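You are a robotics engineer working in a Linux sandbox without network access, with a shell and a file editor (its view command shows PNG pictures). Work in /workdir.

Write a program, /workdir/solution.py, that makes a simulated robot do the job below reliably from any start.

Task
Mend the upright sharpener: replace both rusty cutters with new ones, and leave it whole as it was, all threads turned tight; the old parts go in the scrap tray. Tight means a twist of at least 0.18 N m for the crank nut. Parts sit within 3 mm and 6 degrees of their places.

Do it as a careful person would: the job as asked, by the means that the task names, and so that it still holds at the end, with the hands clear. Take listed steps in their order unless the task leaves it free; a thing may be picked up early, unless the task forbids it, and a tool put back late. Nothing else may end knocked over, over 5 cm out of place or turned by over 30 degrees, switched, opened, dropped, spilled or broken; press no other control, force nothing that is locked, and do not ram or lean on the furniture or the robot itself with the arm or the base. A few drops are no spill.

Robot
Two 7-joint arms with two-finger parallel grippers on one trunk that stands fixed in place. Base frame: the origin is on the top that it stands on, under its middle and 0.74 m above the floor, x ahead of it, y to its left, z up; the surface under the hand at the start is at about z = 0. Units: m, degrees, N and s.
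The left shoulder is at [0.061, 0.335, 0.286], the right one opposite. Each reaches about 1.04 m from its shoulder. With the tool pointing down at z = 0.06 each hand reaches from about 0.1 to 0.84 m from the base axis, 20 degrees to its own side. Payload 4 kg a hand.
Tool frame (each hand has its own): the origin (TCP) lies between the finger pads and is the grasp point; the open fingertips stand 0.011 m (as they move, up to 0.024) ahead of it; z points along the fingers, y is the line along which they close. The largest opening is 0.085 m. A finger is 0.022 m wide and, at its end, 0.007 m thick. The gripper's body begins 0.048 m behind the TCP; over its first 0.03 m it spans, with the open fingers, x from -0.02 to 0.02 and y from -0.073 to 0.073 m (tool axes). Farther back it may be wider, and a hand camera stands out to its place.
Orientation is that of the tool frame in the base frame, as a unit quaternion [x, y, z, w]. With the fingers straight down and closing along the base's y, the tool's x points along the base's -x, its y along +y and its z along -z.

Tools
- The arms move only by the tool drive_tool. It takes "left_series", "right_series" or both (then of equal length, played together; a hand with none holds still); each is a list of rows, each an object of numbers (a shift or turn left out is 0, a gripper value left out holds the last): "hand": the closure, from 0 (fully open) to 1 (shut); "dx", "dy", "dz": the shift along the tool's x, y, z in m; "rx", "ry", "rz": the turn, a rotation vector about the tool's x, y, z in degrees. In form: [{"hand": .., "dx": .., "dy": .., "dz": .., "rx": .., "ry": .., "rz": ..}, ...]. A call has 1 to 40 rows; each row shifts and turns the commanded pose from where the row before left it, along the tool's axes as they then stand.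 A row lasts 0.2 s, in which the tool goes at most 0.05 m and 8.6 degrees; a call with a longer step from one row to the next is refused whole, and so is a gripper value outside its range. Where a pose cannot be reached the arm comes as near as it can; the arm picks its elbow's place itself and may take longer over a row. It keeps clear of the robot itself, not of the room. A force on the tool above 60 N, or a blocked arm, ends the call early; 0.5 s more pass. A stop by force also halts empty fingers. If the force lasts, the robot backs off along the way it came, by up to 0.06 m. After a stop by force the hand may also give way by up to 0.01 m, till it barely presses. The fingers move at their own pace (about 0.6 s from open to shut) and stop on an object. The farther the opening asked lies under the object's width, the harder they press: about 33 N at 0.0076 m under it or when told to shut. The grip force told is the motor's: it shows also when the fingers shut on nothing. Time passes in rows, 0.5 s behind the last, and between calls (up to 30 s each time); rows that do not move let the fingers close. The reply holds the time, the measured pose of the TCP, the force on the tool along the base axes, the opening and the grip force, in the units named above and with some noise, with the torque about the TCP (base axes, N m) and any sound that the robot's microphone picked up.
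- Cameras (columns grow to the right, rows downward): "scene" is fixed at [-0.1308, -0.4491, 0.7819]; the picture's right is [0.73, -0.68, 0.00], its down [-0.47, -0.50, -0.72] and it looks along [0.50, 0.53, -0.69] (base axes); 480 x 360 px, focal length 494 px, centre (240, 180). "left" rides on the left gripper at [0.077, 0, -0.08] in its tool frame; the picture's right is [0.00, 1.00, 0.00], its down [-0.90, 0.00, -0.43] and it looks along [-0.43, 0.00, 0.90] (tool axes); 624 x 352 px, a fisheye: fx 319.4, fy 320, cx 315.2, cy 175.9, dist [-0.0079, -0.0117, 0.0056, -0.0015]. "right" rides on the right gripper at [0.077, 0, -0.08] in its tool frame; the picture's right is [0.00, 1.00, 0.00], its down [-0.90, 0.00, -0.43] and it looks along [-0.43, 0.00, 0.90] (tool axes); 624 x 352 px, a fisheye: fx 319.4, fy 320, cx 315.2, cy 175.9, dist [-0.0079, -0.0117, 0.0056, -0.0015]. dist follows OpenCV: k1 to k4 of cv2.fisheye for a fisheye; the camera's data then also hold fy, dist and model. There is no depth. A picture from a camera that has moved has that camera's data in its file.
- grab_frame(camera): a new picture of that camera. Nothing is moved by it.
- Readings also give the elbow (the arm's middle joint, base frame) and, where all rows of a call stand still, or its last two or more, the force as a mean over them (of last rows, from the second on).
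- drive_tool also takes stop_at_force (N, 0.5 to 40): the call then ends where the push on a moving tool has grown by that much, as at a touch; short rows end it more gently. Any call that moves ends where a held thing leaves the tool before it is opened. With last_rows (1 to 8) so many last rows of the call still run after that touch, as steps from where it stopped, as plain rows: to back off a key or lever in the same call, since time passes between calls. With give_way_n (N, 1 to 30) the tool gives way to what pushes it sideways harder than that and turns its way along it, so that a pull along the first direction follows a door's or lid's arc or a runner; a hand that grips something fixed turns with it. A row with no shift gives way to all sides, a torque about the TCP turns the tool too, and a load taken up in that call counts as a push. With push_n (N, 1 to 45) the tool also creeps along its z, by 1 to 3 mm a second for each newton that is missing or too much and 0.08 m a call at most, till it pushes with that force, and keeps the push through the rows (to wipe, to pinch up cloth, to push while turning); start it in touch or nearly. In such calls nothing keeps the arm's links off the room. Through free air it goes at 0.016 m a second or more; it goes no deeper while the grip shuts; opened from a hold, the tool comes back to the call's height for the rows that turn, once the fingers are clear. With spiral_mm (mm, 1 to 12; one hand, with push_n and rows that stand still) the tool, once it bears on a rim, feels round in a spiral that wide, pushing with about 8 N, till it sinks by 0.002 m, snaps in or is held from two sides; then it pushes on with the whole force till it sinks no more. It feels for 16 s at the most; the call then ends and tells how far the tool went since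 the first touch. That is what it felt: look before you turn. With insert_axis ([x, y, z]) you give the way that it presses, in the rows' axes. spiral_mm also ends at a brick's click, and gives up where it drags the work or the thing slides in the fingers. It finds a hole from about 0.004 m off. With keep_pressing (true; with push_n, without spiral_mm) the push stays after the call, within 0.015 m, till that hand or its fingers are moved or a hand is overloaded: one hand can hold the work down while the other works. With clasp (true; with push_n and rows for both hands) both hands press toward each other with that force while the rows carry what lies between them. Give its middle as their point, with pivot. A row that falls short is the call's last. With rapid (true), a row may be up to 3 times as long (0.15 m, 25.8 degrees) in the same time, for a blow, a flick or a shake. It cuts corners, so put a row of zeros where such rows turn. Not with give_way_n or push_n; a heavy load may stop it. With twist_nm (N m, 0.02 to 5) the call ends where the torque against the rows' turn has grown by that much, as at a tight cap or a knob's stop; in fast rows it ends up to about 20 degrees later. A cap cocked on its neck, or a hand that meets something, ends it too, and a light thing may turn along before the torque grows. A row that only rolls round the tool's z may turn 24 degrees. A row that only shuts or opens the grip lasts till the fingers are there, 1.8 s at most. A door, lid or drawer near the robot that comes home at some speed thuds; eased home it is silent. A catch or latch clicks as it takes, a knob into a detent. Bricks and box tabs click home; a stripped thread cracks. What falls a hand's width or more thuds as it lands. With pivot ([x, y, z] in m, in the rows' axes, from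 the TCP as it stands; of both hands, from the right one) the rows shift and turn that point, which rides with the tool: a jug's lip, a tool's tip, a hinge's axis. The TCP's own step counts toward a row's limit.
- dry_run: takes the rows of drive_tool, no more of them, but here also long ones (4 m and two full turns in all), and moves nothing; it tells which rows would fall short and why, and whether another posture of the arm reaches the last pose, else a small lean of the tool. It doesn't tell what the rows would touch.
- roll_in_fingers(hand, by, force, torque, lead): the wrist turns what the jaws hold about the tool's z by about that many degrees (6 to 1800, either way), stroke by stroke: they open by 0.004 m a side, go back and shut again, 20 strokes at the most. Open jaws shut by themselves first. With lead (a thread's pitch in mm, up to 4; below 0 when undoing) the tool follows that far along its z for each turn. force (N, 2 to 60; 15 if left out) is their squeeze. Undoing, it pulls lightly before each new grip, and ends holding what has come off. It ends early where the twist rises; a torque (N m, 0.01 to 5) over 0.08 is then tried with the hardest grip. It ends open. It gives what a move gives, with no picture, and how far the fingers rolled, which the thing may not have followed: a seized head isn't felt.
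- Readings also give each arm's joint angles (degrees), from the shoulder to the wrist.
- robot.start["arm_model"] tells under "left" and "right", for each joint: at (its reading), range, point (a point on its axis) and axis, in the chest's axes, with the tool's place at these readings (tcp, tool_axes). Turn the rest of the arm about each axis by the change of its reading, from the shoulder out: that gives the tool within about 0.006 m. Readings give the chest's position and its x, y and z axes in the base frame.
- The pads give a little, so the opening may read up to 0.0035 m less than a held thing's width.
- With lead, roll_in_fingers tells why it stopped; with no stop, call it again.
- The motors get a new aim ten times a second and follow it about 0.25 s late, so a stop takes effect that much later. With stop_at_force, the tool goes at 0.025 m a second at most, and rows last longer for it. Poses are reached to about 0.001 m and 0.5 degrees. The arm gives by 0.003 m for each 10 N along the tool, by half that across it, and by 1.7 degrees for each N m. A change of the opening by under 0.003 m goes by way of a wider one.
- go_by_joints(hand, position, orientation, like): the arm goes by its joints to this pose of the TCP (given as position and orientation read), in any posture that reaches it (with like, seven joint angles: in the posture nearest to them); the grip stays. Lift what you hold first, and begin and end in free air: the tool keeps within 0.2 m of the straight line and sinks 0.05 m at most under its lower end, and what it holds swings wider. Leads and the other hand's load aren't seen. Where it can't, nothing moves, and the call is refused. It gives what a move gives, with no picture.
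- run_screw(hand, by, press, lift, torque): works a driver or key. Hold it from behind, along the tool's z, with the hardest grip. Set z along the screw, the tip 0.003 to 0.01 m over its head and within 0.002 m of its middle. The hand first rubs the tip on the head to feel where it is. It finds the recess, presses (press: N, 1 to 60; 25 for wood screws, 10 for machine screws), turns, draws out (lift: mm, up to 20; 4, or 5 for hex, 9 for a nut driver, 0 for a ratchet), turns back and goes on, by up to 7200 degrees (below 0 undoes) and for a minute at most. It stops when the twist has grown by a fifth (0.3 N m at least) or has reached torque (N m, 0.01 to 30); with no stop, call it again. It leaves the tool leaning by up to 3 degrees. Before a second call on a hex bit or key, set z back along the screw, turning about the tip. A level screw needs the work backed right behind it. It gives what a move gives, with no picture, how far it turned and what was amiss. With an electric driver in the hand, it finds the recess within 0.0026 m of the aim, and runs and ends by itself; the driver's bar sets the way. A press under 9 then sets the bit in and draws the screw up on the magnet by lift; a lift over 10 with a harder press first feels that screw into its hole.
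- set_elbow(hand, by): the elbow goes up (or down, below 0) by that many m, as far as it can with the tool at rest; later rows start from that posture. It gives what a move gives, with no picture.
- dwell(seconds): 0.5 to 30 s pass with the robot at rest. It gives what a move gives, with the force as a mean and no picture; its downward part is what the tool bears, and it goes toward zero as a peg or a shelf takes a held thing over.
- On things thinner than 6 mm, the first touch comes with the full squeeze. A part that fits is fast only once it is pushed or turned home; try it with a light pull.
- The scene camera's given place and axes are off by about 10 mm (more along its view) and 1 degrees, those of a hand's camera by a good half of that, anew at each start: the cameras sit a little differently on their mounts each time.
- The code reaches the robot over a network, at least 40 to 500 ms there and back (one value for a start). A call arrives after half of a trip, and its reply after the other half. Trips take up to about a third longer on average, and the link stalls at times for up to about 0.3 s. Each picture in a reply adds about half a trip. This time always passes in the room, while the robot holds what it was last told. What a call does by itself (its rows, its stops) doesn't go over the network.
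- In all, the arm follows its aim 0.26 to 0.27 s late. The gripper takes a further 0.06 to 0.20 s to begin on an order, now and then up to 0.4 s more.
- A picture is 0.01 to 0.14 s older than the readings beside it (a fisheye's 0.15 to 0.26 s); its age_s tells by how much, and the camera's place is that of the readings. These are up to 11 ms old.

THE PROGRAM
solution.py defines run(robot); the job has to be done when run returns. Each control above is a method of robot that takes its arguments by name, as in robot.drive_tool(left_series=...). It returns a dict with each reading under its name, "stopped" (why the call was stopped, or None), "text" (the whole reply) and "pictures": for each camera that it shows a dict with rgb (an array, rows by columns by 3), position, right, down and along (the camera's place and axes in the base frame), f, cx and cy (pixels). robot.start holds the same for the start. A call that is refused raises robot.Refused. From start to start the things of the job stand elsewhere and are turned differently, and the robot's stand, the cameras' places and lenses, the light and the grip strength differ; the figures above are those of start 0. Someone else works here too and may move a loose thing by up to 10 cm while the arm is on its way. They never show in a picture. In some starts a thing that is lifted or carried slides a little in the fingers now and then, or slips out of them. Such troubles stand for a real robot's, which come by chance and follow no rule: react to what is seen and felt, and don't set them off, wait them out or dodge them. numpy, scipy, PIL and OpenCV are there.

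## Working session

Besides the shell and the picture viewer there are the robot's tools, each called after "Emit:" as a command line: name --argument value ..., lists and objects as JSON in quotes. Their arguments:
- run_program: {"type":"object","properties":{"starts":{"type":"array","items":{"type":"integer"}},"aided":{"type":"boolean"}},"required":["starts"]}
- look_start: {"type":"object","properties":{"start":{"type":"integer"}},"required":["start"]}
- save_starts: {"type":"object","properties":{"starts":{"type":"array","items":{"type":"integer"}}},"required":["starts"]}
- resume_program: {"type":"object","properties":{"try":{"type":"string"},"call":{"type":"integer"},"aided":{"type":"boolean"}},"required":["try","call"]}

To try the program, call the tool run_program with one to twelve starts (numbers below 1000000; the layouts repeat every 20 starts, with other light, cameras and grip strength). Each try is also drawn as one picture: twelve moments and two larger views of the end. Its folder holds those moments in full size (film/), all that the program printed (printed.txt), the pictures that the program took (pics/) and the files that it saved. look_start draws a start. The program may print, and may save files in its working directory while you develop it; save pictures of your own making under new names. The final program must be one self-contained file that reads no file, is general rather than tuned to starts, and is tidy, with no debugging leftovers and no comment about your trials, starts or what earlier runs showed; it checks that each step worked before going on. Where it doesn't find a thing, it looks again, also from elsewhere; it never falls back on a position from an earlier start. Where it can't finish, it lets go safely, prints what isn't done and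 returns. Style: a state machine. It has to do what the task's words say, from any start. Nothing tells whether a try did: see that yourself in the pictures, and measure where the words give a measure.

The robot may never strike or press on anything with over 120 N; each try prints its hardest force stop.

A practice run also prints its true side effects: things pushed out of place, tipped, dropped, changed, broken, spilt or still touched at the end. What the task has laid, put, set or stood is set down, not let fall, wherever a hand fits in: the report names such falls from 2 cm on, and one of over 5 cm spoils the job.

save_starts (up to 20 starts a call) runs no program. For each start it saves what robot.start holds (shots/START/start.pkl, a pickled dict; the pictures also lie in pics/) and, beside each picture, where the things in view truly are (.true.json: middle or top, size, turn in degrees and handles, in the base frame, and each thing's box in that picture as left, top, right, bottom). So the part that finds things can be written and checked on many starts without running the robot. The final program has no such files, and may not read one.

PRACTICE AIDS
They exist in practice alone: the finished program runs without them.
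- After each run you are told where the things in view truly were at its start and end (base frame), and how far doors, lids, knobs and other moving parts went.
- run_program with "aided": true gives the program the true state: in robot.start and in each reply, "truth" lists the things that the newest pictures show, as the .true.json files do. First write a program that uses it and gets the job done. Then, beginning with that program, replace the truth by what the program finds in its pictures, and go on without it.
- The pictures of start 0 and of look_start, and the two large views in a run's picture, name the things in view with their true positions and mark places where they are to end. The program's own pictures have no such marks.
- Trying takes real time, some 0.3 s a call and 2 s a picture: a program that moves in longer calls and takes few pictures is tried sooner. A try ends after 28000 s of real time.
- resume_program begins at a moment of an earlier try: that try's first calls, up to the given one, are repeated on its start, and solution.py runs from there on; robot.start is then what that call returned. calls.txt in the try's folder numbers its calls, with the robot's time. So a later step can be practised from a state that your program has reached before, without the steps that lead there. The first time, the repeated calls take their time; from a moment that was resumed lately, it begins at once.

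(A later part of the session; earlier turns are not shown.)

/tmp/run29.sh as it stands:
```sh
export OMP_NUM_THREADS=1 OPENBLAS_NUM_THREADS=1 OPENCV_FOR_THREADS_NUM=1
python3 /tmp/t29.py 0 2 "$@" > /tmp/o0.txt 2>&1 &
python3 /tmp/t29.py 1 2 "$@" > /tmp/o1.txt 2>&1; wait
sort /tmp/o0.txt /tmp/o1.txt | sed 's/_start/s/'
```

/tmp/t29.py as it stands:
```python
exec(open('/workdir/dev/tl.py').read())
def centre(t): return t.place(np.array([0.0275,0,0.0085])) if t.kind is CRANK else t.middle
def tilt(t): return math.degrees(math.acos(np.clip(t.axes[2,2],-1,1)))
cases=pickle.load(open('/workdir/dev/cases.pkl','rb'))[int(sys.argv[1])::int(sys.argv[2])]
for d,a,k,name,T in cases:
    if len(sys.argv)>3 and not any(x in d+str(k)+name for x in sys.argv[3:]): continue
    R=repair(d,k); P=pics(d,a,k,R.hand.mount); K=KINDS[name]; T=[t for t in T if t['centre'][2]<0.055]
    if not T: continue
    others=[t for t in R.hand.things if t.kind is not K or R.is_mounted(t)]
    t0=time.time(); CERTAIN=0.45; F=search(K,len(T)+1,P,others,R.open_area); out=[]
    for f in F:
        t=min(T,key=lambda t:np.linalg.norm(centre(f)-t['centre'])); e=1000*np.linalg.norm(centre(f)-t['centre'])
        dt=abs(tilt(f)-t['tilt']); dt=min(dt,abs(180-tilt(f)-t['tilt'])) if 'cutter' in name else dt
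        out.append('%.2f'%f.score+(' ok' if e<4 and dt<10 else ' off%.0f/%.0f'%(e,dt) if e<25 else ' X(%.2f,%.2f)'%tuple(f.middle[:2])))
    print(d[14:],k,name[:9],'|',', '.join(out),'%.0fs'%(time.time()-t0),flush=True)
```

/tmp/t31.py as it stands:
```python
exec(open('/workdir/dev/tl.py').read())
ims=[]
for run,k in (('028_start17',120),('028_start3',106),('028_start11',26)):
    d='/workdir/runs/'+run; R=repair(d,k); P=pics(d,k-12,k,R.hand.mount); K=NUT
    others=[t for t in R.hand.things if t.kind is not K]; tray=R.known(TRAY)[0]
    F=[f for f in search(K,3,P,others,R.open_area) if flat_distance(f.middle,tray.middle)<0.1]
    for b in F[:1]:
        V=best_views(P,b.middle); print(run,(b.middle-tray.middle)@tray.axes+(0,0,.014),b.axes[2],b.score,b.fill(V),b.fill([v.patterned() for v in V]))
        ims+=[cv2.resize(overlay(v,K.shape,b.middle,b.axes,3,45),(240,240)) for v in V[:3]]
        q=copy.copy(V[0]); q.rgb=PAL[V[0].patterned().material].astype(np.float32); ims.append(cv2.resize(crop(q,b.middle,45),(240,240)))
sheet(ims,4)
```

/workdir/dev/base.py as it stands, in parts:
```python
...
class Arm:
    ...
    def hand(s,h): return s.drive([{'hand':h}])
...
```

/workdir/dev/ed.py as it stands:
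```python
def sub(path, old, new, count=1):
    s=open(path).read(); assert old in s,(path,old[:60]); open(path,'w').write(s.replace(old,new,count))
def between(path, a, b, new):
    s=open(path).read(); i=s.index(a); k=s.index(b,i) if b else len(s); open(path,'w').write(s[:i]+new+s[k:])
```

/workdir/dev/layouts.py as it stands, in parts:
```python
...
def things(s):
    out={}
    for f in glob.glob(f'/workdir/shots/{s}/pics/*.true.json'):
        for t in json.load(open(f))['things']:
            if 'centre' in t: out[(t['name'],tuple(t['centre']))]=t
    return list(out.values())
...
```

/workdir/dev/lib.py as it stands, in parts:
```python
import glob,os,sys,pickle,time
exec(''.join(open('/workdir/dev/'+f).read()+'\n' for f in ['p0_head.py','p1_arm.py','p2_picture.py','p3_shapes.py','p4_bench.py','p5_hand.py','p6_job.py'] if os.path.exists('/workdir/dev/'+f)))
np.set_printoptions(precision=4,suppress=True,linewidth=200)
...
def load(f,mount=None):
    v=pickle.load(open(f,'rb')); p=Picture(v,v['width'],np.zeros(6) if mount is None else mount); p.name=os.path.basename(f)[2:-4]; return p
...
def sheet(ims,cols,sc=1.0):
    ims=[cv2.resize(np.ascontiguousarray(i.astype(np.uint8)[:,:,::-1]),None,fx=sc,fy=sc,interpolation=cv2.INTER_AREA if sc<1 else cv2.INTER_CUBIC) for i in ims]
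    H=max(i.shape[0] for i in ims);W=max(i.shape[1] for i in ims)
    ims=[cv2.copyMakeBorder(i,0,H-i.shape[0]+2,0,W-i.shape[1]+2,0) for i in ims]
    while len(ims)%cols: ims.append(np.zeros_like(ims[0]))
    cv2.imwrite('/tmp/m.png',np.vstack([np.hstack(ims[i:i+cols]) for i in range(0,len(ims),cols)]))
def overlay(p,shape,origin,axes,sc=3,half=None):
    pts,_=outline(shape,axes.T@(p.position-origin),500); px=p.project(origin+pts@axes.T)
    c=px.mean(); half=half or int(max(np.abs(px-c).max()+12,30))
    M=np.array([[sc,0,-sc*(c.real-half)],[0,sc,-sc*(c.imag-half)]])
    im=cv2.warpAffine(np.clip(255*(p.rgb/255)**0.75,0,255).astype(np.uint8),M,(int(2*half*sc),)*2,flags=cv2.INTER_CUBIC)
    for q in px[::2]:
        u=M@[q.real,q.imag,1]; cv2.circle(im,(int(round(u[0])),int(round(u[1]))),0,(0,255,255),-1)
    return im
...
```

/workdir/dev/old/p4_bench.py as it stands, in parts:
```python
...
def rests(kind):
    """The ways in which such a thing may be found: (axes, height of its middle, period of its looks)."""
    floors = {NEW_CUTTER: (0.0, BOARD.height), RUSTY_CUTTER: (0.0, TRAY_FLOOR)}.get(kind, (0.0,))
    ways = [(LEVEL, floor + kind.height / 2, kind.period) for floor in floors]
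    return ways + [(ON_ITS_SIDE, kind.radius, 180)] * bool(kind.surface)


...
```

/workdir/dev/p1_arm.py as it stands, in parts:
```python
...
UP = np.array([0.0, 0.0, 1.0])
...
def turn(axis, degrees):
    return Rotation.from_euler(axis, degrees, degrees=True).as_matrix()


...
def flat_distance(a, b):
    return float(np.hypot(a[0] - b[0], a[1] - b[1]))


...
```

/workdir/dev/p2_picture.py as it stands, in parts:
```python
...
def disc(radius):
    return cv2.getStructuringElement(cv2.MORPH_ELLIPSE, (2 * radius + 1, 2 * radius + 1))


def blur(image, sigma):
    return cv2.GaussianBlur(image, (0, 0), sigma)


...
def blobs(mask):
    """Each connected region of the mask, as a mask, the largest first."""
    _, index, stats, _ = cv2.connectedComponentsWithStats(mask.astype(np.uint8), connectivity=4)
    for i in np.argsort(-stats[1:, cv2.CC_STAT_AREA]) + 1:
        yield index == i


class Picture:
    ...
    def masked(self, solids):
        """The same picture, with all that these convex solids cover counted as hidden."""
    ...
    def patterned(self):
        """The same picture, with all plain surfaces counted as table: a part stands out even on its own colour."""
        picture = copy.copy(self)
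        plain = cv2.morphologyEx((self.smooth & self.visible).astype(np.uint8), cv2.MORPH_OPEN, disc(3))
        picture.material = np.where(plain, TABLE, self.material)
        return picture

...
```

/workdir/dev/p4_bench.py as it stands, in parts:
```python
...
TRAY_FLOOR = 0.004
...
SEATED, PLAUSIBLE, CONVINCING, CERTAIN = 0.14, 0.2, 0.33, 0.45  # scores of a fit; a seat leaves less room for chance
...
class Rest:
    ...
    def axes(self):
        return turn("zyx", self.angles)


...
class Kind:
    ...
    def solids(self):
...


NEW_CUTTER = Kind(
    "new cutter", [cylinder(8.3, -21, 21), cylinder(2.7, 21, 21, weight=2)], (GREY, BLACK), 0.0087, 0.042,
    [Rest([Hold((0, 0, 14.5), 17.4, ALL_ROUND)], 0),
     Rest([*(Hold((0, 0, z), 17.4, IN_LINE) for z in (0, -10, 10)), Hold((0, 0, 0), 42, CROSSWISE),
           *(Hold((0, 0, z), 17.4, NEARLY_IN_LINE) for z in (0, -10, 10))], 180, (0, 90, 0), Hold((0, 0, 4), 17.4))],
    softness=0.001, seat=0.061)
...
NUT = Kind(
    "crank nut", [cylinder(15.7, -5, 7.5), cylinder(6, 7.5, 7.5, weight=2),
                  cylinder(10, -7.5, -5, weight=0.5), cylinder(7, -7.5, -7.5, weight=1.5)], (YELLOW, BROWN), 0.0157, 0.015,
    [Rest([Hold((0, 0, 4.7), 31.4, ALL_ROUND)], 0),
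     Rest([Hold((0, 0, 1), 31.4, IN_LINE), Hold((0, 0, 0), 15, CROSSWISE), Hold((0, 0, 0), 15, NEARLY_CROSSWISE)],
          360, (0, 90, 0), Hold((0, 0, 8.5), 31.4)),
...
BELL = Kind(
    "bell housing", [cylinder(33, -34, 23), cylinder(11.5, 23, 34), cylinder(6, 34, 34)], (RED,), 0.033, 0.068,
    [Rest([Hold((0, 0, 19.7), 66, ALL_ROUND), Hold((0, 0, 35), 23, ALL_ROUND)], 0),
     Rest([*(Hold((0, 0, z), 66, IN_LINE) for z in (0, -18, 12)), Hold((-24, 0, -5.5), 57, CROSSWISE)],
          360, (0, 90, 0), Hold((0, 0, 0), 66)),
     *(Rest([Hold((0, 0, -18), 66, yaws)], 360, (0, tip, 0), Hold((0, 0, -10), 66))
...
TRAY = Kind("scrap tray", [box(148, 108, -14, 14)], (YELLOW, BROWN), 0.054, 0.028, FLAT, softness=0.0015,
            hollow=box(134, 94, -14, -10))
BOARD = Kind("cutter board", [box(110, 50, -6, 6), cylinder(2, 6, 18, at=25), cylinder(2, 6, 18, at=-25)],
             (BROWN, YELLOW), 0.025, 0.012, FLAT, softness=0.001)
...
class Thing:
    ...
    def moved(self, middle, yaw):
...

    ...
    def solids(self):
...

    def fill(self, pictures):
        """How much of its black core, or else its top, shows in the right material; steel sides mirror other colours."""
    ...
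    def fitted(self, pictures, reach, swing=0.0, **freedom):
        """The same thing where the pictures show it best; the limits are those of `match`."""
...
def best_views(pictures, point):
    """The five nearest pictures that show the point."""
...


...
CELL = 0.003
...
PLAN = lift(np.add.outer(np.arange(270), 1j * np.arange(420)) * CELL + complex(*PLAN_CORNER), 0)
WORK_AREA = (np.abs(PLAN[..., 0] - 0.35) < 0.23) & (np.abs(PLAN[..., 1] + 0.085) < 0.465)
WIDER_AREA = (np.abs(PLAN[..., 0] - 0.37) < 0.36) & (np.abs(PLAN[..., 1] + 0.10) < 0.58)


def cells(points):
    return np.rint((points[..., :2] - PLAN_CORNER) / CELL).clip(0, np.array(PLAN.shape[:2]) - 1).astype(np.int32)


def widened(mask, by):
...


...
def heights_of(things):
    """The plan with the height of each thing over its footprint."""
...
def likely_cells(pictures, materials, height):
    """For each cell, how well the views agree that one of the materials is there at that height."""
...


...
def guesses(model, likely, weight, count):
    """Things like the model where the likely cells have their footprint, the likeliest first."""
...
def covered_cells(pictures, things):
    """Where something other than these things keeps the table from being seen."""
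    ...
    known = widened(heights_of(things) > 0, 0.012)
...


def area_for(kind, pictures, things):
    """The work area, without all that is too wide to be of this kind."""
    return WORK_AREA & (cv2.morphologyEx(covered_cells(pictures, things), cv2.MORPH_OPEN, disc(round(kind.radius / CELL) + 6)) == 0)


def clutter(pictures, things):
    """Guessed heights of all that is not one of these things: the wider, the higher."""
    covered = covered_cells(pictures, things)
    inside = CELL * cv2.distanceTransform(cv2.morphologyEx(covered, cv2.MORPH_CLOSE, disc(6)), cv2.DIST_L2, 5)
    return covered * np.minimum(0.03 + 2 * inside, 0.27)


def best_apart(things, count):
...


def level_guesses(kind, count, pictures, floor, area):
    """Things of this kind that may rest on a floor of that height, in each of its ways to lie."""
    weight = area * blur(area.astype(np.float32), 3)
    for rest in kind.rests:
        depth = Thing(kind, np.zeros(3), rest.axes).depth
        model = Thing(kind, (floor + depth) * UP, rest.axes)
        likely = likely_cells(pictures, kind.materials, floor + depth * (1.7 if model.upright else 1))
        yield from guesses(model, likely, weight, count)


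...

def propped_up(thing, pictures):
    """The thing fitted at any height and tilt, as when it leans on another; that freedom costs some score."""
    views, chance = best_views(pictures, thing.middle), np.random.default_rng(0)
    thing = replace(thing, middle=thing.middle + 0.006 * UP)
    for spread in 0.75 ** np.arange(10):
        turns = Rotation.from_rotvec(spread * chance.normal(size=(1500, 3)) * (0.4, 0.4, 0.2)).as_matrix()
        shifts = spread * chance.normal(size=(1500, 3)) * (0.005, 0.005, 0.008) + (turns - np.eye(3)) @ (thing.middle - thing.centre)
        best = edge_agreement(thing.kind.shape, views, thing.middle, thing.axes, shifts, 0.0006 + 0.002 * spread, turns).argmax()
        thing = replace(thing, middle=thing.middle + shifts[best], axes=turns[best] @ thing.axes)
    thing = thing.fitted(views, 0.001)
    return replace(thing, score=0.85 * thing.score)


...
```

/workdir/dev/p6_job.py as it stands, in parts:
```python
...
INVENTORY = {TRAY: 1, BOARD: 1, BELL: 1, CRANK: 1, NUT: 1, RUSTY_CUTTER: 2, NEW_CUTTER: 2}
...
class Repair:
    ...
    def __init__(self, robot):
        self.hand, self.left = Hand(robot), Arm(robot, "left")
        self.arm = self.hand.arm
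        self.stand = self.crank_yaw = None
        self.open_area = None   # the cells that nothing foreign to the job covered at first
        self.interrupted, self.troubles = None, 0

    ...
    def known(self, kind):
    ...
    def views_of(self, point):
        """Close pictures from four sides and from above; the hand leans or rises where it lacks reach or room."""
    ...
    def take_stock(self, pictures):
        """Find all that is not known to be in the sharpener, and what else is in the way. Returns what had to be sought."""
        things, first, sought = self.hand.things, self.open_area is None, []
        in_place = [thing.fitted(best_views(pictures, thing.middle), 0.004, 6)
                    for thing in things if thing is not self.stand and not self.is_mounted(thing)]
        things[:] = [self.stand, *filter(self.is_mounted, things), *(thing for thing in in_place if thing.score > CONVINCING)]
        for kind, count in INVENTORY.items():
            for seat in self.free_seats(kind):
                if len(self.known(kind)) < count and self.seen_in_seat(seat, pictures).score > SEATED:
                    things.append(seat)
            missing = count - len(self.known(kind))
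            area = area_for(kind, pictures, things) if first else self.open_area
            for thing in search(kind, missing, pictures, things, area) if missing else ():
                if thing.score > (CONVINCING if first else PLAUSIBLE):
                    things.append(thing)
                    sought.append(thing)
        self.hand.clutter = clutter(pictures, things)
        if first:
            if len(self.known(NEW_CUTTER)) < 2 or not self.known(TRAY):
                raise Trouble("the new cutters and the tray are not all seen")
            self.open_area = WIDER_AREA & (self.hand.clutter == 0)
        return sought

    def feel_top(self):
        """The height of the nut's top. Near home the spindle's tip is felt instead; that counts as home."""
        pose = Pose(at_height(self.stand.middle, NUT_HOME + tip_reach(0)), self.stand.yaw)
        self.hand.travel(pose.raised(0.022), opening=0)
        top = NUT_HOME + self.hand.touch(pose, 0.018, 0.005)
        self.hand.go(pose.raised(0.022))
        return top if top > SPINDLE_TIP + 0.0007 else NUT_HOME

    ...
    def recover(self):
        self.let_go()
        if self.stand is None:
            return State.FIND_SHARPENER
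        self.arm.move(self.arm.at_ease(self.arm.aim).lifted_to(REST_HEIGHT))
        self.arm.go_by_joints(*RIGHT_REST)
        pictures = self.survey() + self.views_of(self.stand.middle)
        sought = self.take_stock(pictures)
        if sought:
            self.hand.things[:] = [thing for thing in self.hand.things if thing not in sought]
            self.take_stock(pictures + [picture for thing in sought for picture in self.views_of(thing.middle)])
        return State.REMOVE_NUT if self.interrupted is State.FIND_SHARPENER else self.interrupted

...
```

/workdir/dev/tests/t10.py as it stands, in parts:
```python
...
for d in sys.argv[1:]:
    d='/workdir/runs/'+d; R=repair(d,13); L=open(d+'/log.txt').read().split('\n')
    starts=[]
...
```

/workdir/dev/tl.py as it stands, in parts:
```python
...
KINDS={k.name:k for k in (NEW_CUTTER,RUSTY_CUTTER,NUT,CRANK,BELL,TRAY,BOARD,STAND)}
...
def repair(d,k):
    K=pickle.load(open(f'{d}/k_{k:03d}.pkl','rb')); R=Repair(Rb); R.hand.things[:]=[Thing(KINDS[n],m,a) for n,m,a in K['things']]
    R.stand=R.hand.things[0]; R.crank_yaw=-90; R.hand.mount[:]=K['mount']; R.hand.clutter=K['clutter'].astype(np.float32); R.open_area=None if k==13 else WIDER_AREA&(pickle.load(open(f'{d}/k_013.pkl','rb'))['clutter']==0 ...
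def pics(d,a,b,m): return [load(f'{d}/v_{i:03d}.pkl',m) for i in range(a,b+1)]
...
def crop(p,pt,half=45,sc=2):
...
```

View /tmp/m.png

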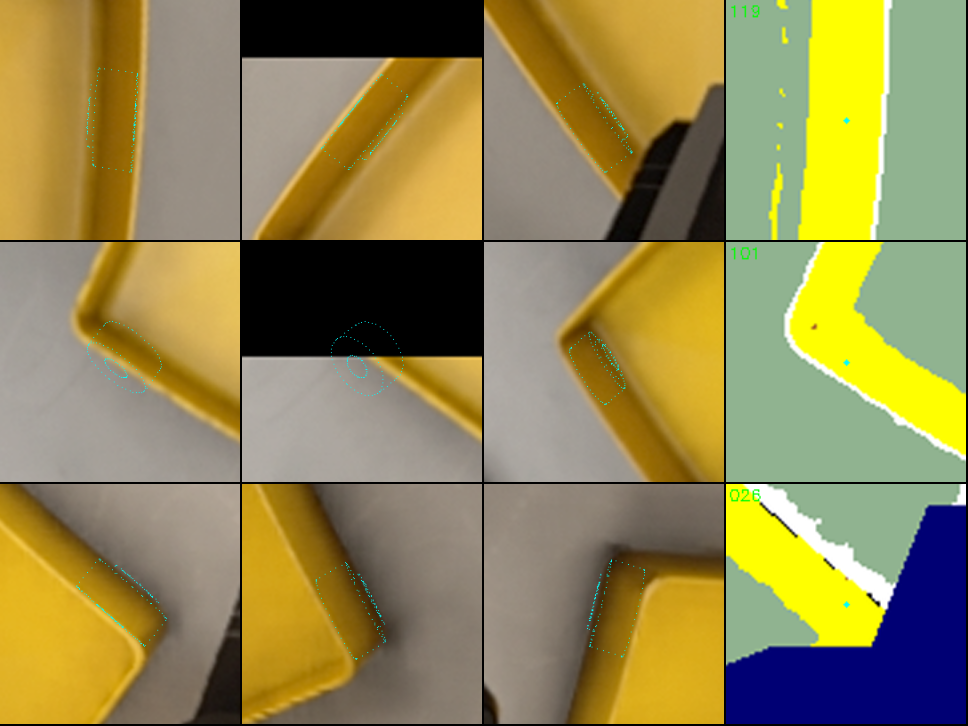

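```bash
cd /workdir/dev && python3 - <<'E'
exec(open('/workdir/dev/ed.py').read())
between('p4_bench.py','def level_guesses(','def propped_up','''def level_guesses(kind, count, pictures, floor, weight):
    """Things of this kind that may rest on a floor of that height, in each of its ways to lie."""
    for rest in kind.rests:
        depth = Thing(kind, np.zeros(3), rest.axes).depth
        model = Thing(kind, (floor + depth) * UP, rest.axes)
        likely = likely_cells(pictures, kind.materials, floor + depth * (1.7 if model.upright else 1))
        yield from guesses(model, likely, weight, count)


def search(kind, count, pictures, others, area):
    """The `count` best fits of this kind that the pictures show in or at the area, beside or on the other things."""
    def add(things):
        found.extend(thing for thing in things if allowed[tuple(cells(thing.centre))] and thing.middle[2] > thing.depth - 0.004)

    def fits(guessed):
        return (guess.fitted(best_views(pictures, guess.middle), 0.004 + kind.radius / 5, 10) for guess in guessed)

    def unsure():
        return kind.seat and sum(thing.score > CERTAIN for thing in best_apart(found, count)) < count

    weight = blur(area.astype(np.float32), kind.radius / CELL) * (heights_of(others) < 0.03)
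    alike = widened(heights_of([thing for thing in others if thing.kind.materials[0] in kind.materials]) > 0, 0.006)
    heights = heights_of([thing for thing in others if not thing.kind.seat])
    floors = {floor: np.abs(heights - floor) < 0.002 for floor in (TRAY_FLOOR, BOARD.height)}
    allowed = (weight > 0.2) & np.any([~alike, *floors.values()], axis=0)
    tall = [solid for thing in others for solid in thing.solids() if solid[:, 2].max() > 0.03]
    pictures, found = [picture.masked(tall) for picture in pictures], []
    add(fits(level_guesses(kind, 2 + 3 * count, pictures, 0.0, weight * ~widened(alike, CELL))))
    for floor, mask in floors.items() if unsure() else ():
        add(fits(level_guesses(kind, 1 + count, [picture.patterned() for picture in pictures], floor, weight * mask)))
    if unsure():
        add(propped_up(thing, pictures) for thing in sorted(found, key=lambda thing: -thing.score)[:12])
    return best_apart(found, count)


''')
sub('p6_job.py','''WIDER_AREA & (self.hand.clutter == 0)''','''self.hand.clutter == 0''')
sub('tl.py',"WIDER_AREA&(pickle","(pickle")
sub('p4_bench.py','''WIDER_AREA = (np.abs(PLAN[..., 0] - 0.37) < 0.36) & (np.abs(PLAN[..., 1] + 0.10) < 0.58)
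''','')
E
cd /tmp; sed -i "s/R.open_area); out/R.open_area); out/" t29.py; bash run29.sh crank bell 021_start19 028_start12205 028_start10238 027_start996 021_start11107 | sed 's/ [0-9]*s$//; s/crank nut/nut/; s/bell hous/bell/'
```

```text
021s11 107 new cutte | 0.35 ok, 0.22 X(-0.04,-0.45)
021s11 26 nut | 0.71 ok, 0.33 X(0.08,-0.66)
021s11 39 crank | 0.35 ok, 0.09 X(-0.06,0.08)
021s18 27 crank | 0.34 ok, 0.03 off1/75
021s18 61 bell | 0.57 ok, 0.01 X(0.29,-0.06)
021s18 76 bell | 0.55 ok, 0.01 X(0.34,-0.10)
021s19 28 bell | 0.33 X(0.68,-0.34), 0.11 X(0.53,-0.18)
021s19 48 rusty cut | 0.66 ok, 0.63 ok, 0.33 X(0.36,0.04)
021s19 63 rusty cut | 0.68 ok, 0.65 ok, 0.34 X(0.37,0.05)
021s19 84 new cutte | 0.33 off13/1, 0.29 off10/1
024s14 28 bell | 0.63 ok, 0.18 X(0.54,-0.15)
024s17 26 nut | 0.56 off2/180, 0.36 X(0.17,-0.23)
024s8 87 crank | 0.35 ok, 0.31 X(0.29,-0.69)
024s9 27 crank | 0.31 ok, 0.20 X(0.16,-0.67)
027s17 26 nut | 0.57 off1/180, 0.36 X(0.17,-0.23)
027s17 72 bell | 0.39 ok, 0.03 X(0.48,-0.26)
027s8 27 crank | 0.52 ok, 0.41 X(-0.06,-0.67)
027s8 98 nut | 0.61 ok, 0.30 X(0.31,-0.48)
027s9 27 crank | 0.38 ok, 0.20 X(0.16,-0.66)
027s9 45 bell | 0.55 ok, 0.01 X(0.29,-0.02)
027s9 96 new cutte | 0.34 off7/1, 0.17 off17/1
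028s1 28 bell | 0.50 ok, 0.09 X(0.06,0.14)
028s10 238 new cutte | 0.48 ok, 0.18 off18/1
028s11 26 nut | 0.34 X(0.08,-0.66), 0.28 ok
028s11 44 crank | 0.31 ok, 0.08 off22/37
028s12 205 new cutte | 0.44 ok, 0.25 X(-0.07,-0.72), 0.25 off4/8
028s17 120 nut | 0.37 X(0.16,-0.23), 0.30 X(0.25,-0.25)
028s17 26 nut | 0.70 ok, 0.35 X(0.17,-0.23)
028s17 46 nut | 0.65 ok, 0.38 X(0.16,-0.23)
028s17 66 nut | 0.44 ok, 0.38 X(0.17,-0.23)
028s17 92 nut | 0.64 ok, 0.35 X(0.17,-0.23)
028s3 106 nut | 0.60 off1/180, 0.17 X(0.12,-0.67)
028s3 146 nut | 0.58 ok, 0.24 X(0.31,-0.38)
028s3 166 nut | 0.65 ok, 0.25 X(0.31,-0.38)
028s3 186 nut | 0.55 off1/180, 0.26 X(0.30,-0.38)
028s3 206 nut | 0.52 off1/180, 0.23 X(0.30,-0.38)
028s3 26 nut | 0.62 off1/180, 0.27 X(0.30,-0.38)
028s3 46 nut | 0.59 off1/180, 0.27 X(0.30,-0.38)
028s3 86 nut | 0.59 ok, 0.25 X(0.30,-0.38)
028s5 104 bell | 0.18 off2/90, 0.09 X(0.49,-0.06)
028s5 54 bell | 0.60 ok, 0.05 X(0.46,0.11)
028s5 74 bell | 0.49 ok
028s8 27 crank | 0.40 X(-0.06,-0.68), 0.38 ok
```

```bash
cd /workdir/dev && python3 - <<'E'
exec(open('/workdir/dev/ed.py').read())
between('p4_bench.py','def level_guesses(','def propped_up','''def search(kind, count, pictures, others, area, foreign):
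    """The `count` best fits of this kind in the area: beside or on the other things, and off the foreign cells."""
    def add(things):
        found.extend(thing for thing in things if allowed[tuple(cells(thing.centre))] and thing.middle[2] > thing.depth - 0.004)

    def resting(floor, where, views, tries):
        for rest in kind.rests:
            depth = Thing(kind, np.zeros(3), rest.axes).depth
            model = Thing(kind, (floor + depth) * UP, rest.axes)
            likely = likely_cells(views, kind.materials, floor + depth * (1.7 if model.upright else 1)) * ~widened(foreign, 0.006)
            for guess in guesses(model, likely, where & allowed, tries):
                yield guess.fitted(best_views(pictures, guess.middle), 0.004 + kind.radius / 5, 10)

    def unsure():
        return kind.seat and sum(thing.score > CERTAIN for thing in best_apart(found, count)) < count

    alike = widened(heights_of([thing for thing in others if thing.kind.materials[0] in kind.materials]) > 0, 0.009)
    heights = heights_of([thing for thing in others if not thing.kind.seat])
    floors = {floor: np.abs(heights - floor) < 0.002 for floor in (TRAY_FLOOR, BOARD.height)}
    allowed = area & (heights_of(others) < 0.03) & np.any([~alike, *floors.values()], axis=0)
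    tall = [solid for thing in others for solid in thing.solids() if solid[:, 2].max() > 0.03]
    pictures, found = [picture.masked(tall) for picture in pictures], []
    add(resting(0.0, ~alike, pictures, 2 + 3 * count))
    for floor, where in floors.items() if unsure() else ():
        add(resting(floor, where, [picture.patterned() for picture in pictures], 1 + count))
    if unsure():
        add(propped_up(thing, pictures) for thing in sorted(found, key=lambda thing: -thing.score)[:12])
    return best_apart(found, count)


''')
between('p4_bench.py','def area_for(','def clutter(','''def too_wide_for(kind, pictures, things):
    """The cells under unknown things that are much wider than this kind."""
    return cv2.morphologyEx(covered_cells(pictures, things), cv2.MORPH_OPEN, disc(round(kind.radius / CELL) + 6))


''')
sub('p4_bench.py','''

def cells(points)''','''WIDER_AREA = (np.abs(PLAN[..., 0] - 0.35) < 0.38) & (np.abs(PLAN[..., 1] + 0.07) < 0.55)


def cells(points)''')
sub('p4_bench.py','''< 0.465)
WIDER''','''< 0.465)
WIDER''')
s=open('p6_job.py').read()
sub('p6_job.py','''            area = area_for(kind, pictures, things) if first else self.open_area
            for thing in search(kind, missing, pictures, things, area) if missing else ():
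''','''            area, foreign = (WORK_AREA, too_wide_for(kind, pictures, things)) if first else (WIDER_AREA, self.foreign)
            for thing in search(kind, missing, pictures, things, area, foreign) if missing else ():
''')
sub('p6_job.py','''self.open_area = self.hand.clutter == 0''','''self.foreign = self.hand.clutter > 0''')
sub('p6_job.py','''self.open_area = None   # the cells that nothing foreign to the job covered at first''','''self.foreign = None     # the cells that things foreign to the job covered at first''')
sub('p6_job.py','''self.open_area is None''','''self.foreign is None''')
s=open('tl.py').read().replace('R.open_area=','R.foreign=').replace("['clutter']==0)","['clutter']>0)"); open('tl.py','w').write(s)
E
sed -n '/^CELL/,/^def cells/p' p4_bench.py; grep -n open_area p*.py; cd /tmp; sed -i "s/R.open_area/WIDER_AREA,R.foreign/" t29.py t31.py t28.py; bash run29.sh crank bell 021_start19 028_start12205 028_start10238 027_start996 021_start11107 | sed 's/ [0-9]*s$//; s/crank nut/nut/; s/bell hous/bell/'
```

```text
CELL = 0.003
PLAN_CORNER = np.array([-0.06, -0.72])
PLAN = lift(np.add.outer(np.arange(270), 1j * np.arange(420)) * CELL + complex(*PLAN_CORNER), 0)
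WORK_AREA = (np.abs(PLAN[..., 0] - 0.35) < 0.23) & (np.abs(PLAN[..., 1] + 0.085) < 0.465)
WIDER_AREA = (np.abs(PLAN[..., 0] - 0.35) < 0.38) & (np.abs(PLAN[..., 1] + 0.07) < 0.55)


def cells(points):
021s11 107 new cutte | 0.35 ok, 0.32 X(0.29,0.47)
021s11 26 nut | 0.71 ok, 0.26 X(0.18,-0.26)
021s11 39 crank | 0.35 ok, 0.12 X(0.43,-0.22)
021s18 27 crank | 0.34 ok, 0.11 X(0.28,0.46)
021s18 61 bell | 0.57 ok, 0.08 X(0.64,-0.05)
021s18 76 bell | 0.55 ok, 0.02 X(0.67,-0.01)
021s19 28 bell | 0.63 off13/0, 0.00 X(0.32,0.09)
021s19 48 rusty cut | 0.66 ok, 0.63 ok, 0.33 X(0.36,0.04)
021s19 63 rusty cut | 0.68 ok, 0.65 ok, 0.34 X(0.37,0.05)
021s19 84 new cutte | 0.33 off13/1, 0.29 off10/1
024s14 28 bell | 0.63 ok, 0.01 X(0.34,0.06)
024s17 26 nut | 0.56 off2/180, 0.36 X(0.17,-0.23)
024s8 87 crank | 0.35 ok, 0.09 X(0.34,0.42)
024s9 27 crank | 0.31 ok, 0.23 off16/4
027s17 26 nut | 0.57 off1/180, 0.36 X(0.17,-0.23)
027s17 72 bell | 0.39 ok
027s8 27 crank | 0.52 ok, 0.17 off21/0
027s8 98 nut | 0.61 ok, 0.30 X(0.31,-0.48)
027s9 27 crank | 0.38 ok, 0.16 X(0.30,-0.13)
027s9 45 bell | 0.55 ok, 0.01 X(0.29,-0.02)
027s9 96 new cutte | 0.34 off7/1, 0.17 off17/1
028s1 28 bell | 0.50 ok, 0.09 X(0.06,0.14)
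028s10 238 new cutte | 0.48 ok, 0.14 X(0.17,-0.59)
028s11 26 nut | 0.28 ok, 0.25 X(0.18,-0.26)
028s11 44 crank | 0.31 ok, 0.08 off22/37
028s12 205 new cutte | 0.44 ok, 0.25 off5/8, 0.20 X(0.02,-0.30)
028s17 120 nut | 0.37 X(0.16,-0.23), 0.30 X(0.25,-0.25)
028s17 26 nut | 0.70 ok, 0.35 X(0.17,-0.23)
028s17 46 nut | 0.65 ok, 0.38 X(0.16,-0.23)
028s17 66 nut | 0.38 X(0.17,-0.23), 0.32 X(0.25,-0.25)
028s17 92 nut | 0.64 ok, 0.35 X(0.17,-0.23)
028s3 106 nut | 0.60 off1/180, 0.12 X(0.26,0.10)
028s3 146 nut | 0.58 ok, 0.24 X(0.31,-0.38)
028s3 166 nut | 0.65 ok, 0.25 X(0.31,-0.38)
028s3 186 nut | 0.55 off1/180, 0.26 X(0.30,-0.38)
028s3 206 nut | 0.52 off1/180, 0.23 X(0.30,-0.38)
028s3 26 nut | 0.62 off1/180, 0.27 X(0.30,-0.38)
028s3 46 nut | 0.59 off1/180, 0.27 X(0.30,-0.38)
028s3 86 nut | 0.59 ok, 0.25 X(0.30,-0.38)
028s5 104 bell | 0.30 off11/1, 0.01 X(0.26,0.09)
028s5 54 bell | 0.60 ok, 0.03 X(0.30,0.01)
028s5 74 bell | 0.49 ok
028s8 27 crank | 0.38 ok, 0.19 X(0.25,-0.26)
```

```bash
cd /tmp; cat > /tmp/t31.py <<'E'
exec(open('/workdir/dev/tl.py').read())
ims=[]
for run,k in (('028_start17',66),('028_start3',146),('027_start8',98)):
    d='/workdir/runs/'+run; R=repair(d,k); P=pics(d,k-12,k,R.hand.mount); K=NUT
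    others=[t for t in R.hand.things if t.kind is not K]; tray=R.known(TRAY)[0]
    if k==66:
        print([(t.kind.name,t.middle) for t in others if flat_distance(t.middle,(0.211,-0.053))<0.12]); ims+=[cv2.resize(crop(p,(0.211,-0.053,0.012)),(240,240)) for p in best_views(P,np.array((0.211,-0.053,0.012)))[:4]]
    F=[f for f in search(K,3,P,others,WIDER_AREA,R.foreign) if flat_distance(f.middle,tray.middle)<0.1]
    for b in F[:1]:
        V=best_views(P,b.middle); print(run,(b.middle-tray.middle)@tray.axes+(0,0,.014),b.axes[2],b.score,b.fill(V),b.fill([v.patterned() for v in V]))
        ims+=[cv2.resize(overlay(v,K.shape,b.middle,b.axes,3,45),(240,240)) for v in V[:4]]
sheet(ims,4)
E
rm -f m.png; python3 t31.py
```

```text
[('new cutter', array([0.2685, 0.0257, 0.0083])), ('cutter board', array([0.2   , 0.0159, 0.006 ]))]
028_start17 [-0.05    0.0493  0.0203] [ 0.6137 -0.6382  0.4648] 0.3777146722063801 1.0 1.0
028_start3 [-0.0619 -0.0327  0.0261] [-0.2836  0.7382 -0.6121] 0.2679899104903483 1.0 0.897196261682243
027_start8 [-0.0684 -0.0369  0.0205] [0.2694 0.7749 0.5717] 0.2986857877509039 0.9629629629629629 0.9629629629629629
```

View /tmp/m.png

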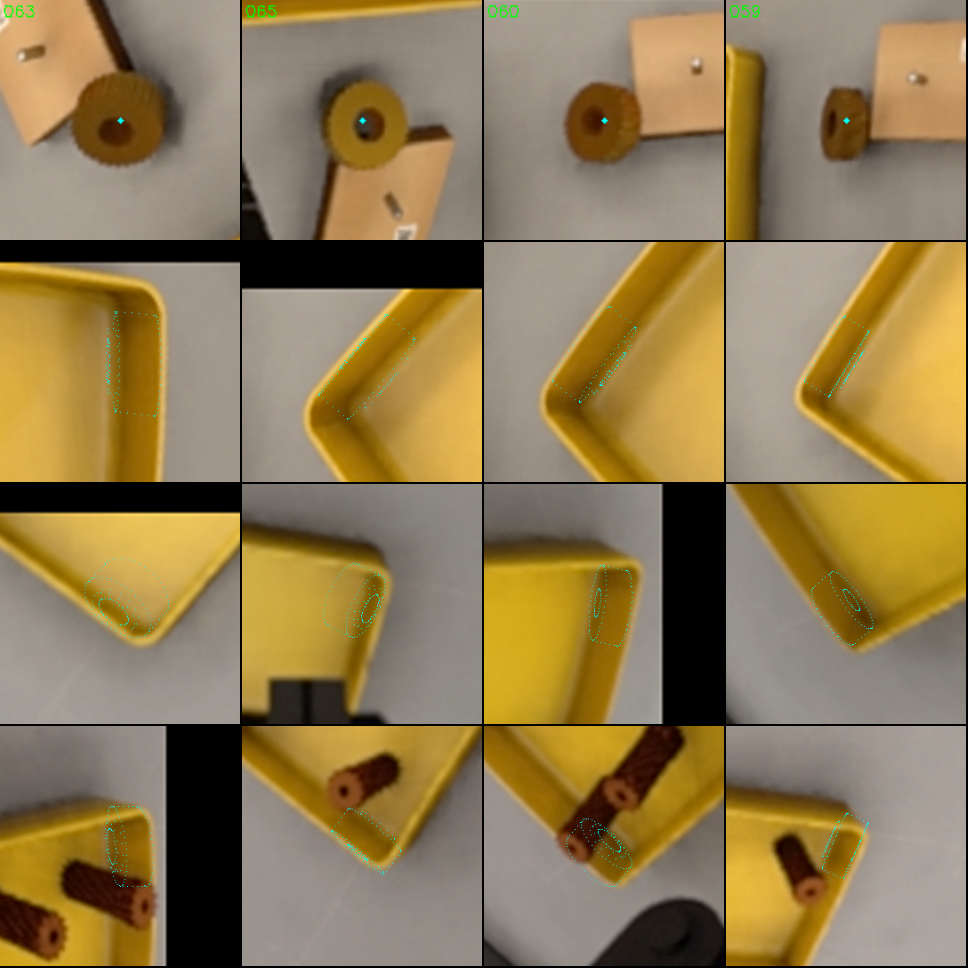

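```bash
cd /workdir/dev && python3 - <<'E'
exec(open('/workdir/dev/ed.py').read())
between('p4_bench.py','def search(','def propped_up','''def search(kind, count, pictures, others, area, foreign):
    """The `count` best fits of this kind in the area: beside or on the other things, and off the foreign cells."""
    def add(things, where):
        found.extend(thing for thing in things if where[tuple(cells(thing.centre))] and thing.middle[2] > thing.depth - 0.004)

    def add_resting(floor, where, views, tries):
        for rest in kind.rests:
            depth = Thing(kind, np.zeros(3), rest.axes).depth
            model = Thing(kind, (floor + depth) * UP, rest.axes)
            likely = likely_cells(views, kind.materials, floor + depth * (1.7 if model.upright else 1)) * ~widened(foreign, 0.003)
            add((guess.fitted(best_views(pictures, guess.middle), 0.004 + kind.radius / 5, 10)
                 for guess in guesses(model, likely, where, tries)), where)

    def unsure():
        return kind.seat and sum(thing.score > CERTAIN for thing in best_apart(found, count)) < count

    area = area & (heights_of(others) < 0.03)
    apart = area & ~widened(heights_of([thing for thing in others if thing.kind.materials[0] in kind.materials]) > 0, 0.006)
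    floors = heights_of([thing for thing in others if not thing.kind.seat])
    tall = [solid for thing in others for solid in thing.solids() if solid[:, 2].max() > 0.03]
    pictures, found = [picture.masked(tall) for picture in pictures], []
    add_resting(0.0, apart, pictures, 2 + 3 * count)
    for floor in (TRAY_FLOOR, BOARD.height) if unsure() else ():
        add_resting(floor, area & (np.abs(floors - floor) < 0.002), [picture.patterned() for picture in pictures], 1 + count)
    if unsure():
        add([propped_up(thing, pictures) for thing in sorted(found, key=lambda thing: -thing.score)[:12]], apart)
    return best_apart(found, count)


''')
E
cd /tmp; bash run29.sh 028_start17 028_start3146 027_start898 028_start1126 028_start5104 021_start19 021_start11107 024_start927 | sed 's/ [0-9]*s$//; s/crank nut/nut/; s/bell hous/bell/'
```

```text
021s11 107 new cutte | 0.35 ok, 0.32 X(0.29,0.47)
021s19 28 bell | 0.54 off12/1, 0.01 X(0.34,-0.03)
021s19 48 rusty cut | 0.66 ok, 0.63 ok, 0.28 X(0.70,-0.31)
021s19 63 rusty cut | 0.68 ok, 0.65 ok, 0.31 X(0.37,0.04)
021s19 84 new cutte | 0.33 off13/1, 0.29 off10/1
024s9 27 crank | 0.31 ok, 0.18 off24/1
027s8 98 nut | 0.61 ok, 0.14 X(0.32,-0.40)
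028s11 26 nut | 0.28 ok, 0.14 X(0.26,-0.25)
028s17 120 nut | 0.17 X(0.22,0.07), 0.08 X(0.26,-0.24)
028s17 26 nut | 0.70 ok, 0.08 X(0.22,-0.00)
028s17 46 nut | 0.65 ok, 0.15 X(0.18,-0.25)
028s17 66 nut | 0.44 ok, 0.09 X(0.21,0.05)
028s17 92 nut | 0.64 ok, 0.09 X(0.26,-0.24)
028s3 146 nut | 0.58 ok, 0.12 X(0.31,-0.26)
028s5 104 bell | 0.19 off5/0, 0.01 X(0.29,-0.03)
```

```bash
cd /tmp; cat > /tmp/t32.py <<'E'
exec(open('/workdir/dev/tl.py').read())
ims=[]
for run,k,K,pt in (('028_start5',104,BELL,(0.428,0.059,0.033)),('028_start17',120,NUT,(0.607,-0.05,0.008)),('021_start19',84,NEW_CUTTER,(0.484,0.224,0.009)),('021_start11',107,NEW_CUTTER,(0.29,0.47,0.01))):
    d='/workdir/runs/'+run; R=repair(d,k); P=pics(d,k-12,k,R.hand.mount); pt=np.array(pt)
    others=[t for t in R.hand.things if t.kind is not K]
    tall = [solid for thing in others for solid in thing.solids() if solid[:, 2].max() > 0.03]; P=[p.masked(tall) for p in P]
    L=likely_cells(P,K.materials,pt[2]); c=cells(pt); im=np.dstack([L*255,R.foreign*120,L*255]); im[c[0],c[1]]=(0,255,255)
    im=np.pad(im,((40,40),(40,40),(0,0)))[c[0]:c[0]+80,c[1]:c[1]+80][::-1,::-1]; ims.append(cv2.resize(im,(240,240),interpolation=0))
    V=best_views(P,pt); ims+=([cv2.resize(crop(p,pt,70),(240,240)) for p in V]+[np.zeros((240,240,3))]*3)[:3]
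    T=where(d,k-12,k,K.name)
    for r in K.rests[:2]:
        best=max((Thing(K,pt,turn('z',y)@r.axes).fitted(V,0.005,10) for y in range(0,r.period or 1,20)),key=lambda t:t.score); print(run,'%.2f'%best.score,best.middle,best.yaw,best.fill(V),len(V))
sheet(ims,4)
E
rm -f m.png; python3 t32.py
```

```text
028_start5 0.10 [0.4295 0.061  0.033 ] 0.0 1.0 5
028_start5 0.51 [0.4295 0.0588 0.033 ] -83.33333333333336 1.0 5
028_start17 0.07 [ 0.6108 -0.0488  0.008 ] 0.0 0.4583333333333333 5
028_start17 0.07 [ 0.6065 -0.0451  0.008 ] -30.83333333333333 0.55 5
021_start19 0.12 [0.4854 0.2227 0.009 ] 0.0 0.974025974025974 4
021_start19 0.32 [0.4909 0.2295 0.009 ] 44.58333333333333 1.0 4
021_start11 0.01 [0.2871 0.473  0.01  ] 0.0 0.8333333333333334 3
021_start11 0.20 [0.2926 0.4774 0.01  ] 90.0 0.6944444444444444 3
```

View /tmp/m.png

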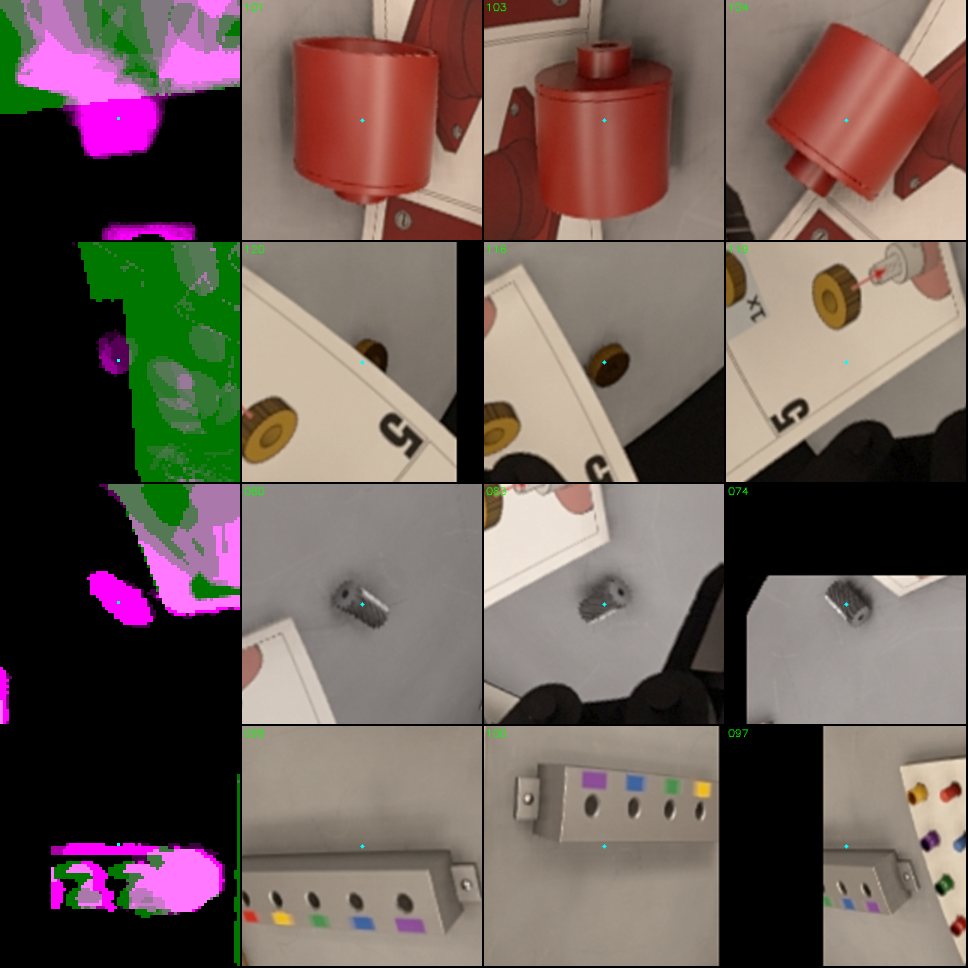

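```bash
cd /workdir/dev && python3 - <<'E'
exec(open('/workdir/dev/ed.py').read())
sub('p4_bench.py','''* ~widened(foreign, 0.003)
            add((guess.fitted(best_views(pictures, guess.middle), 0.004 + kind.radius / 5, 10)
                 for guess in guesses(model, likely, where, tries)), where)
''','''* ~widened(foreign, 0.003)
            look_alike = range(0, rest.period or 1, 90) if kind is BELL else [0]
            add((guess.moved(guess.middle, guess.yaw + by).fitted(best_views(pictures, guess.middle), 0.004 + kind.radius / 5, 10)
                 for guess in guesses(model, likely, where, tries) for by in look_alike), where)
''')
sub('p6_job.py','''    def feel_top(self):''','''    def strays(self):
        """The two largest spots that were bare at first and now lie under something unknown."""
        new = (self.hand.clutter > 0) & WIDER_AREA & ~widened(self.foreign, 0.009)
        spots = blobs(cv2.morphologyEx(new.astype(np.uint8), cv2.MORPH_OPEN, disc(2)))
        return [PLAN[spot].mean(axis=0) for spot in itertools.islice(spots, 2)]

    def feel_top(self):''')
sub('p6_job.py','''        if sought:
            self.hand.things[:] = [thing for thing in self.hand.things if thing not in sought]
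            self.take_stock(pictures + [picture for thing in sought for picture in self.views_of(thing.middle)])
''','''        spots = [thing.middle for thing in sought]
        if len(self.hand.things) <= sum(INVENTORY.values()) or any(thing.score < CERTAIN for thing in sought):
            spots += self.strays()
        if spots:
            pictures += [picture for spot in spots for picture in self.views_of(spot)]
            self.hand.things[:] = [thing for thing in self.hand.things if thing not in sought]
            self.take_stock(pictures)
''')
E
cat > /tmp/t33.py <<'E'
exec(open('/workdir/dev/tl.py').read())
cases=pickle.load(open('/workdir/dev/cases.pkl','rb'))[int(sys.argv[1])::2]
for d,a,k,name,T in cases:
    R=repair(d,k); P=pics(d,a,k,R.hand.mount); K=KINDS[name]; T=[t for t in T if t['centre'][2]<0.024 or name[0]=='b' and t['centre'][2]<0.05]
    if not T: continue
    t=T[0]; R.hand.things[:]=[x for x in R.hand.things if not (x.kind is K and flat_distance(x.middle,t['centre'])<0.05)]
    R.hand.clutter=clutter(P,R.hand.things); S=R.strays()
    print(d[14:].replace('_start','s'),k,name[:3],[('OK' if flat_distance(s,t['centre'])<0.035 else '(%.2f,%.2f)'%tuple(s[:2])) for s in S])
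E
cd /tmp; export OMP_NUM_THREADS=1; (python3 t33.py 0 > o0.txt 2>&1 &); python3 t33.py 1 > o1.txt 2>&1; sleep 8; sort o0.txt o1.txt | tr -d "'" | paste - - -; bash run29.sh 028_start5104 028_start574
```

```text
021s11 107 new [(0.63,-0.49), OK]	021s11 26 cra [OK, (0.61,-0.50)]	021s11 39 cra [OK, (0.20,-0.41)]
021s11 58 rus [OK]	021s11 71 rus [(0.61,-0.57), OK]	021s13 53 new [OK, (-0.01,-0.20)]
021s18 27 cra [OK, (0.65,-0.47)]	021s18 61 bel [OK, (0.62,0.02)]	021s18 76 bel [OK, (0.62,-0.45)]
021s19 28 bel [OK, (0.67,-0.46)]	021s19 48 rus [(0.69,-0.34), (0.00,-0.22)]	021s19 63 rus [(0.70,-0.34), OK]
021s19 84 new [(0.69,-0.34), (0.60,-0.56)]	024s14 28 bel [OK, (0.68,-0.46)]	024s14 53 rus [OK, (-0.01,-0.33)]
024s17 26 cra [OK, (0.65,-0.04)]	024s8 36 rus [(0.54,0.08), (0.55,-0.04)]	024s8 87 cra [OK, (0.29,-0.51)]
024s9 27 cra [OK, (0.04,-0.39)]	027s17 26 cra [OK, (0.65,-0.04)]	027s17 72 bel [OK, (0.66,0.17)]
027s2 34 rus [OK, (0.67,-0.45)]	027s2 60 new [OK, (-0.02,-0.21)]	027s8 27 cra [OK, (0.69,0.15)]
027s8 53 rus [(0.55,0.08), (0.67,0.17)]	027s8 98 cra [OK, (-0.02,0.41)]	027s9 27 cra [OK, (0.03,-0.40)]
027s9 45 bel [OK, (0.19,-0.42)]	027s9 74 new [(0.56,-0.55), (0.62,-0.45)]	027s9 96 new [OK, (0.61,-0.58)]
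028s1 28 bel [OK, (0.68,-0.45)]	028s10 101 new [(0.60,-0.55), OK]	028s10 127 new [OK, (-0.02,-0.30)]
028s10 147 new [(0.68,-0.46), OK]	028s10 173 new [(0.61,-0.57), (0.08,0.37)]	028s10 193 new [OK, (0.05,-0.58)]
028s10 238 new [OK, (0.00,-0.22)]	028s10 34 rus [OK, (0.68,-0.46)]	028s10 60 new [(0.00,-0.22), OK]
028s10 80 new [OK, (0.65,-0.47)]	028s11 26 cra [OK, (0.60,-0.52)]	028s11 44 cra [(0.20,-0.41), OK]
028s12 105 new [OK, (0.62,-0.56)]	028s12 144 new [(0.68,-0.46), (0.24,-0.32)]	028s12 164 new [(0.63,-0.60), (0.07,0.17)]
028s12 184 new [(0.31,-0.12), OK]	028s12 205 new [(0.62,-0.57), (0.67,-0.47)]	028s12 231 new [OK, (0.70,0.03)]
028s12 34 rus [(0.66,-0.47), (0.63,-0.54)]	028s12 60 new [(0.26,-0.31), (0.70,0.02)]	028s12 80 new [(0.25,-0.32), OK]
028s17 120 cra [OK]	028s17 26 cra [OK, (0.65,-0.04)]	028s17 46 cra [OK, (0.66,0.17)]
028s17 66 cra [OK]	028s17 92 cra [OK, (0.69,0.16)]	028s3 106 cra [OK, (0.08,0.37)]
028s3 146 cra [OK, (0.64,-0.60)]	028s3 166 cra [OK, (0.08,0.37)]	028s3 186 cra [OK, (0.63,-0.57)]
028s3 206 cra [OK, (0.29,-0.41)]	028s3 26 cra [OK, (0.66,-0.47)]	028s3 46 cra [OK, (0.27,-0.41)]
028s3 86 cra [(0.62,-0.57), OK]	028s5 104 bel [OK, (0.60,-0.55)]	028s5 54 bel [OK, (-0.01,-0.30)]
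028s5 74 bel [OK, (0.21,-0.31)]		
028s5 104 bell hous | 0.51 ok, 0.01 X(0.29,-0.03) 22s
028s5 74 bell hous | 0.49 ok, 0.01 X(0.29,-0.03) 24s
```

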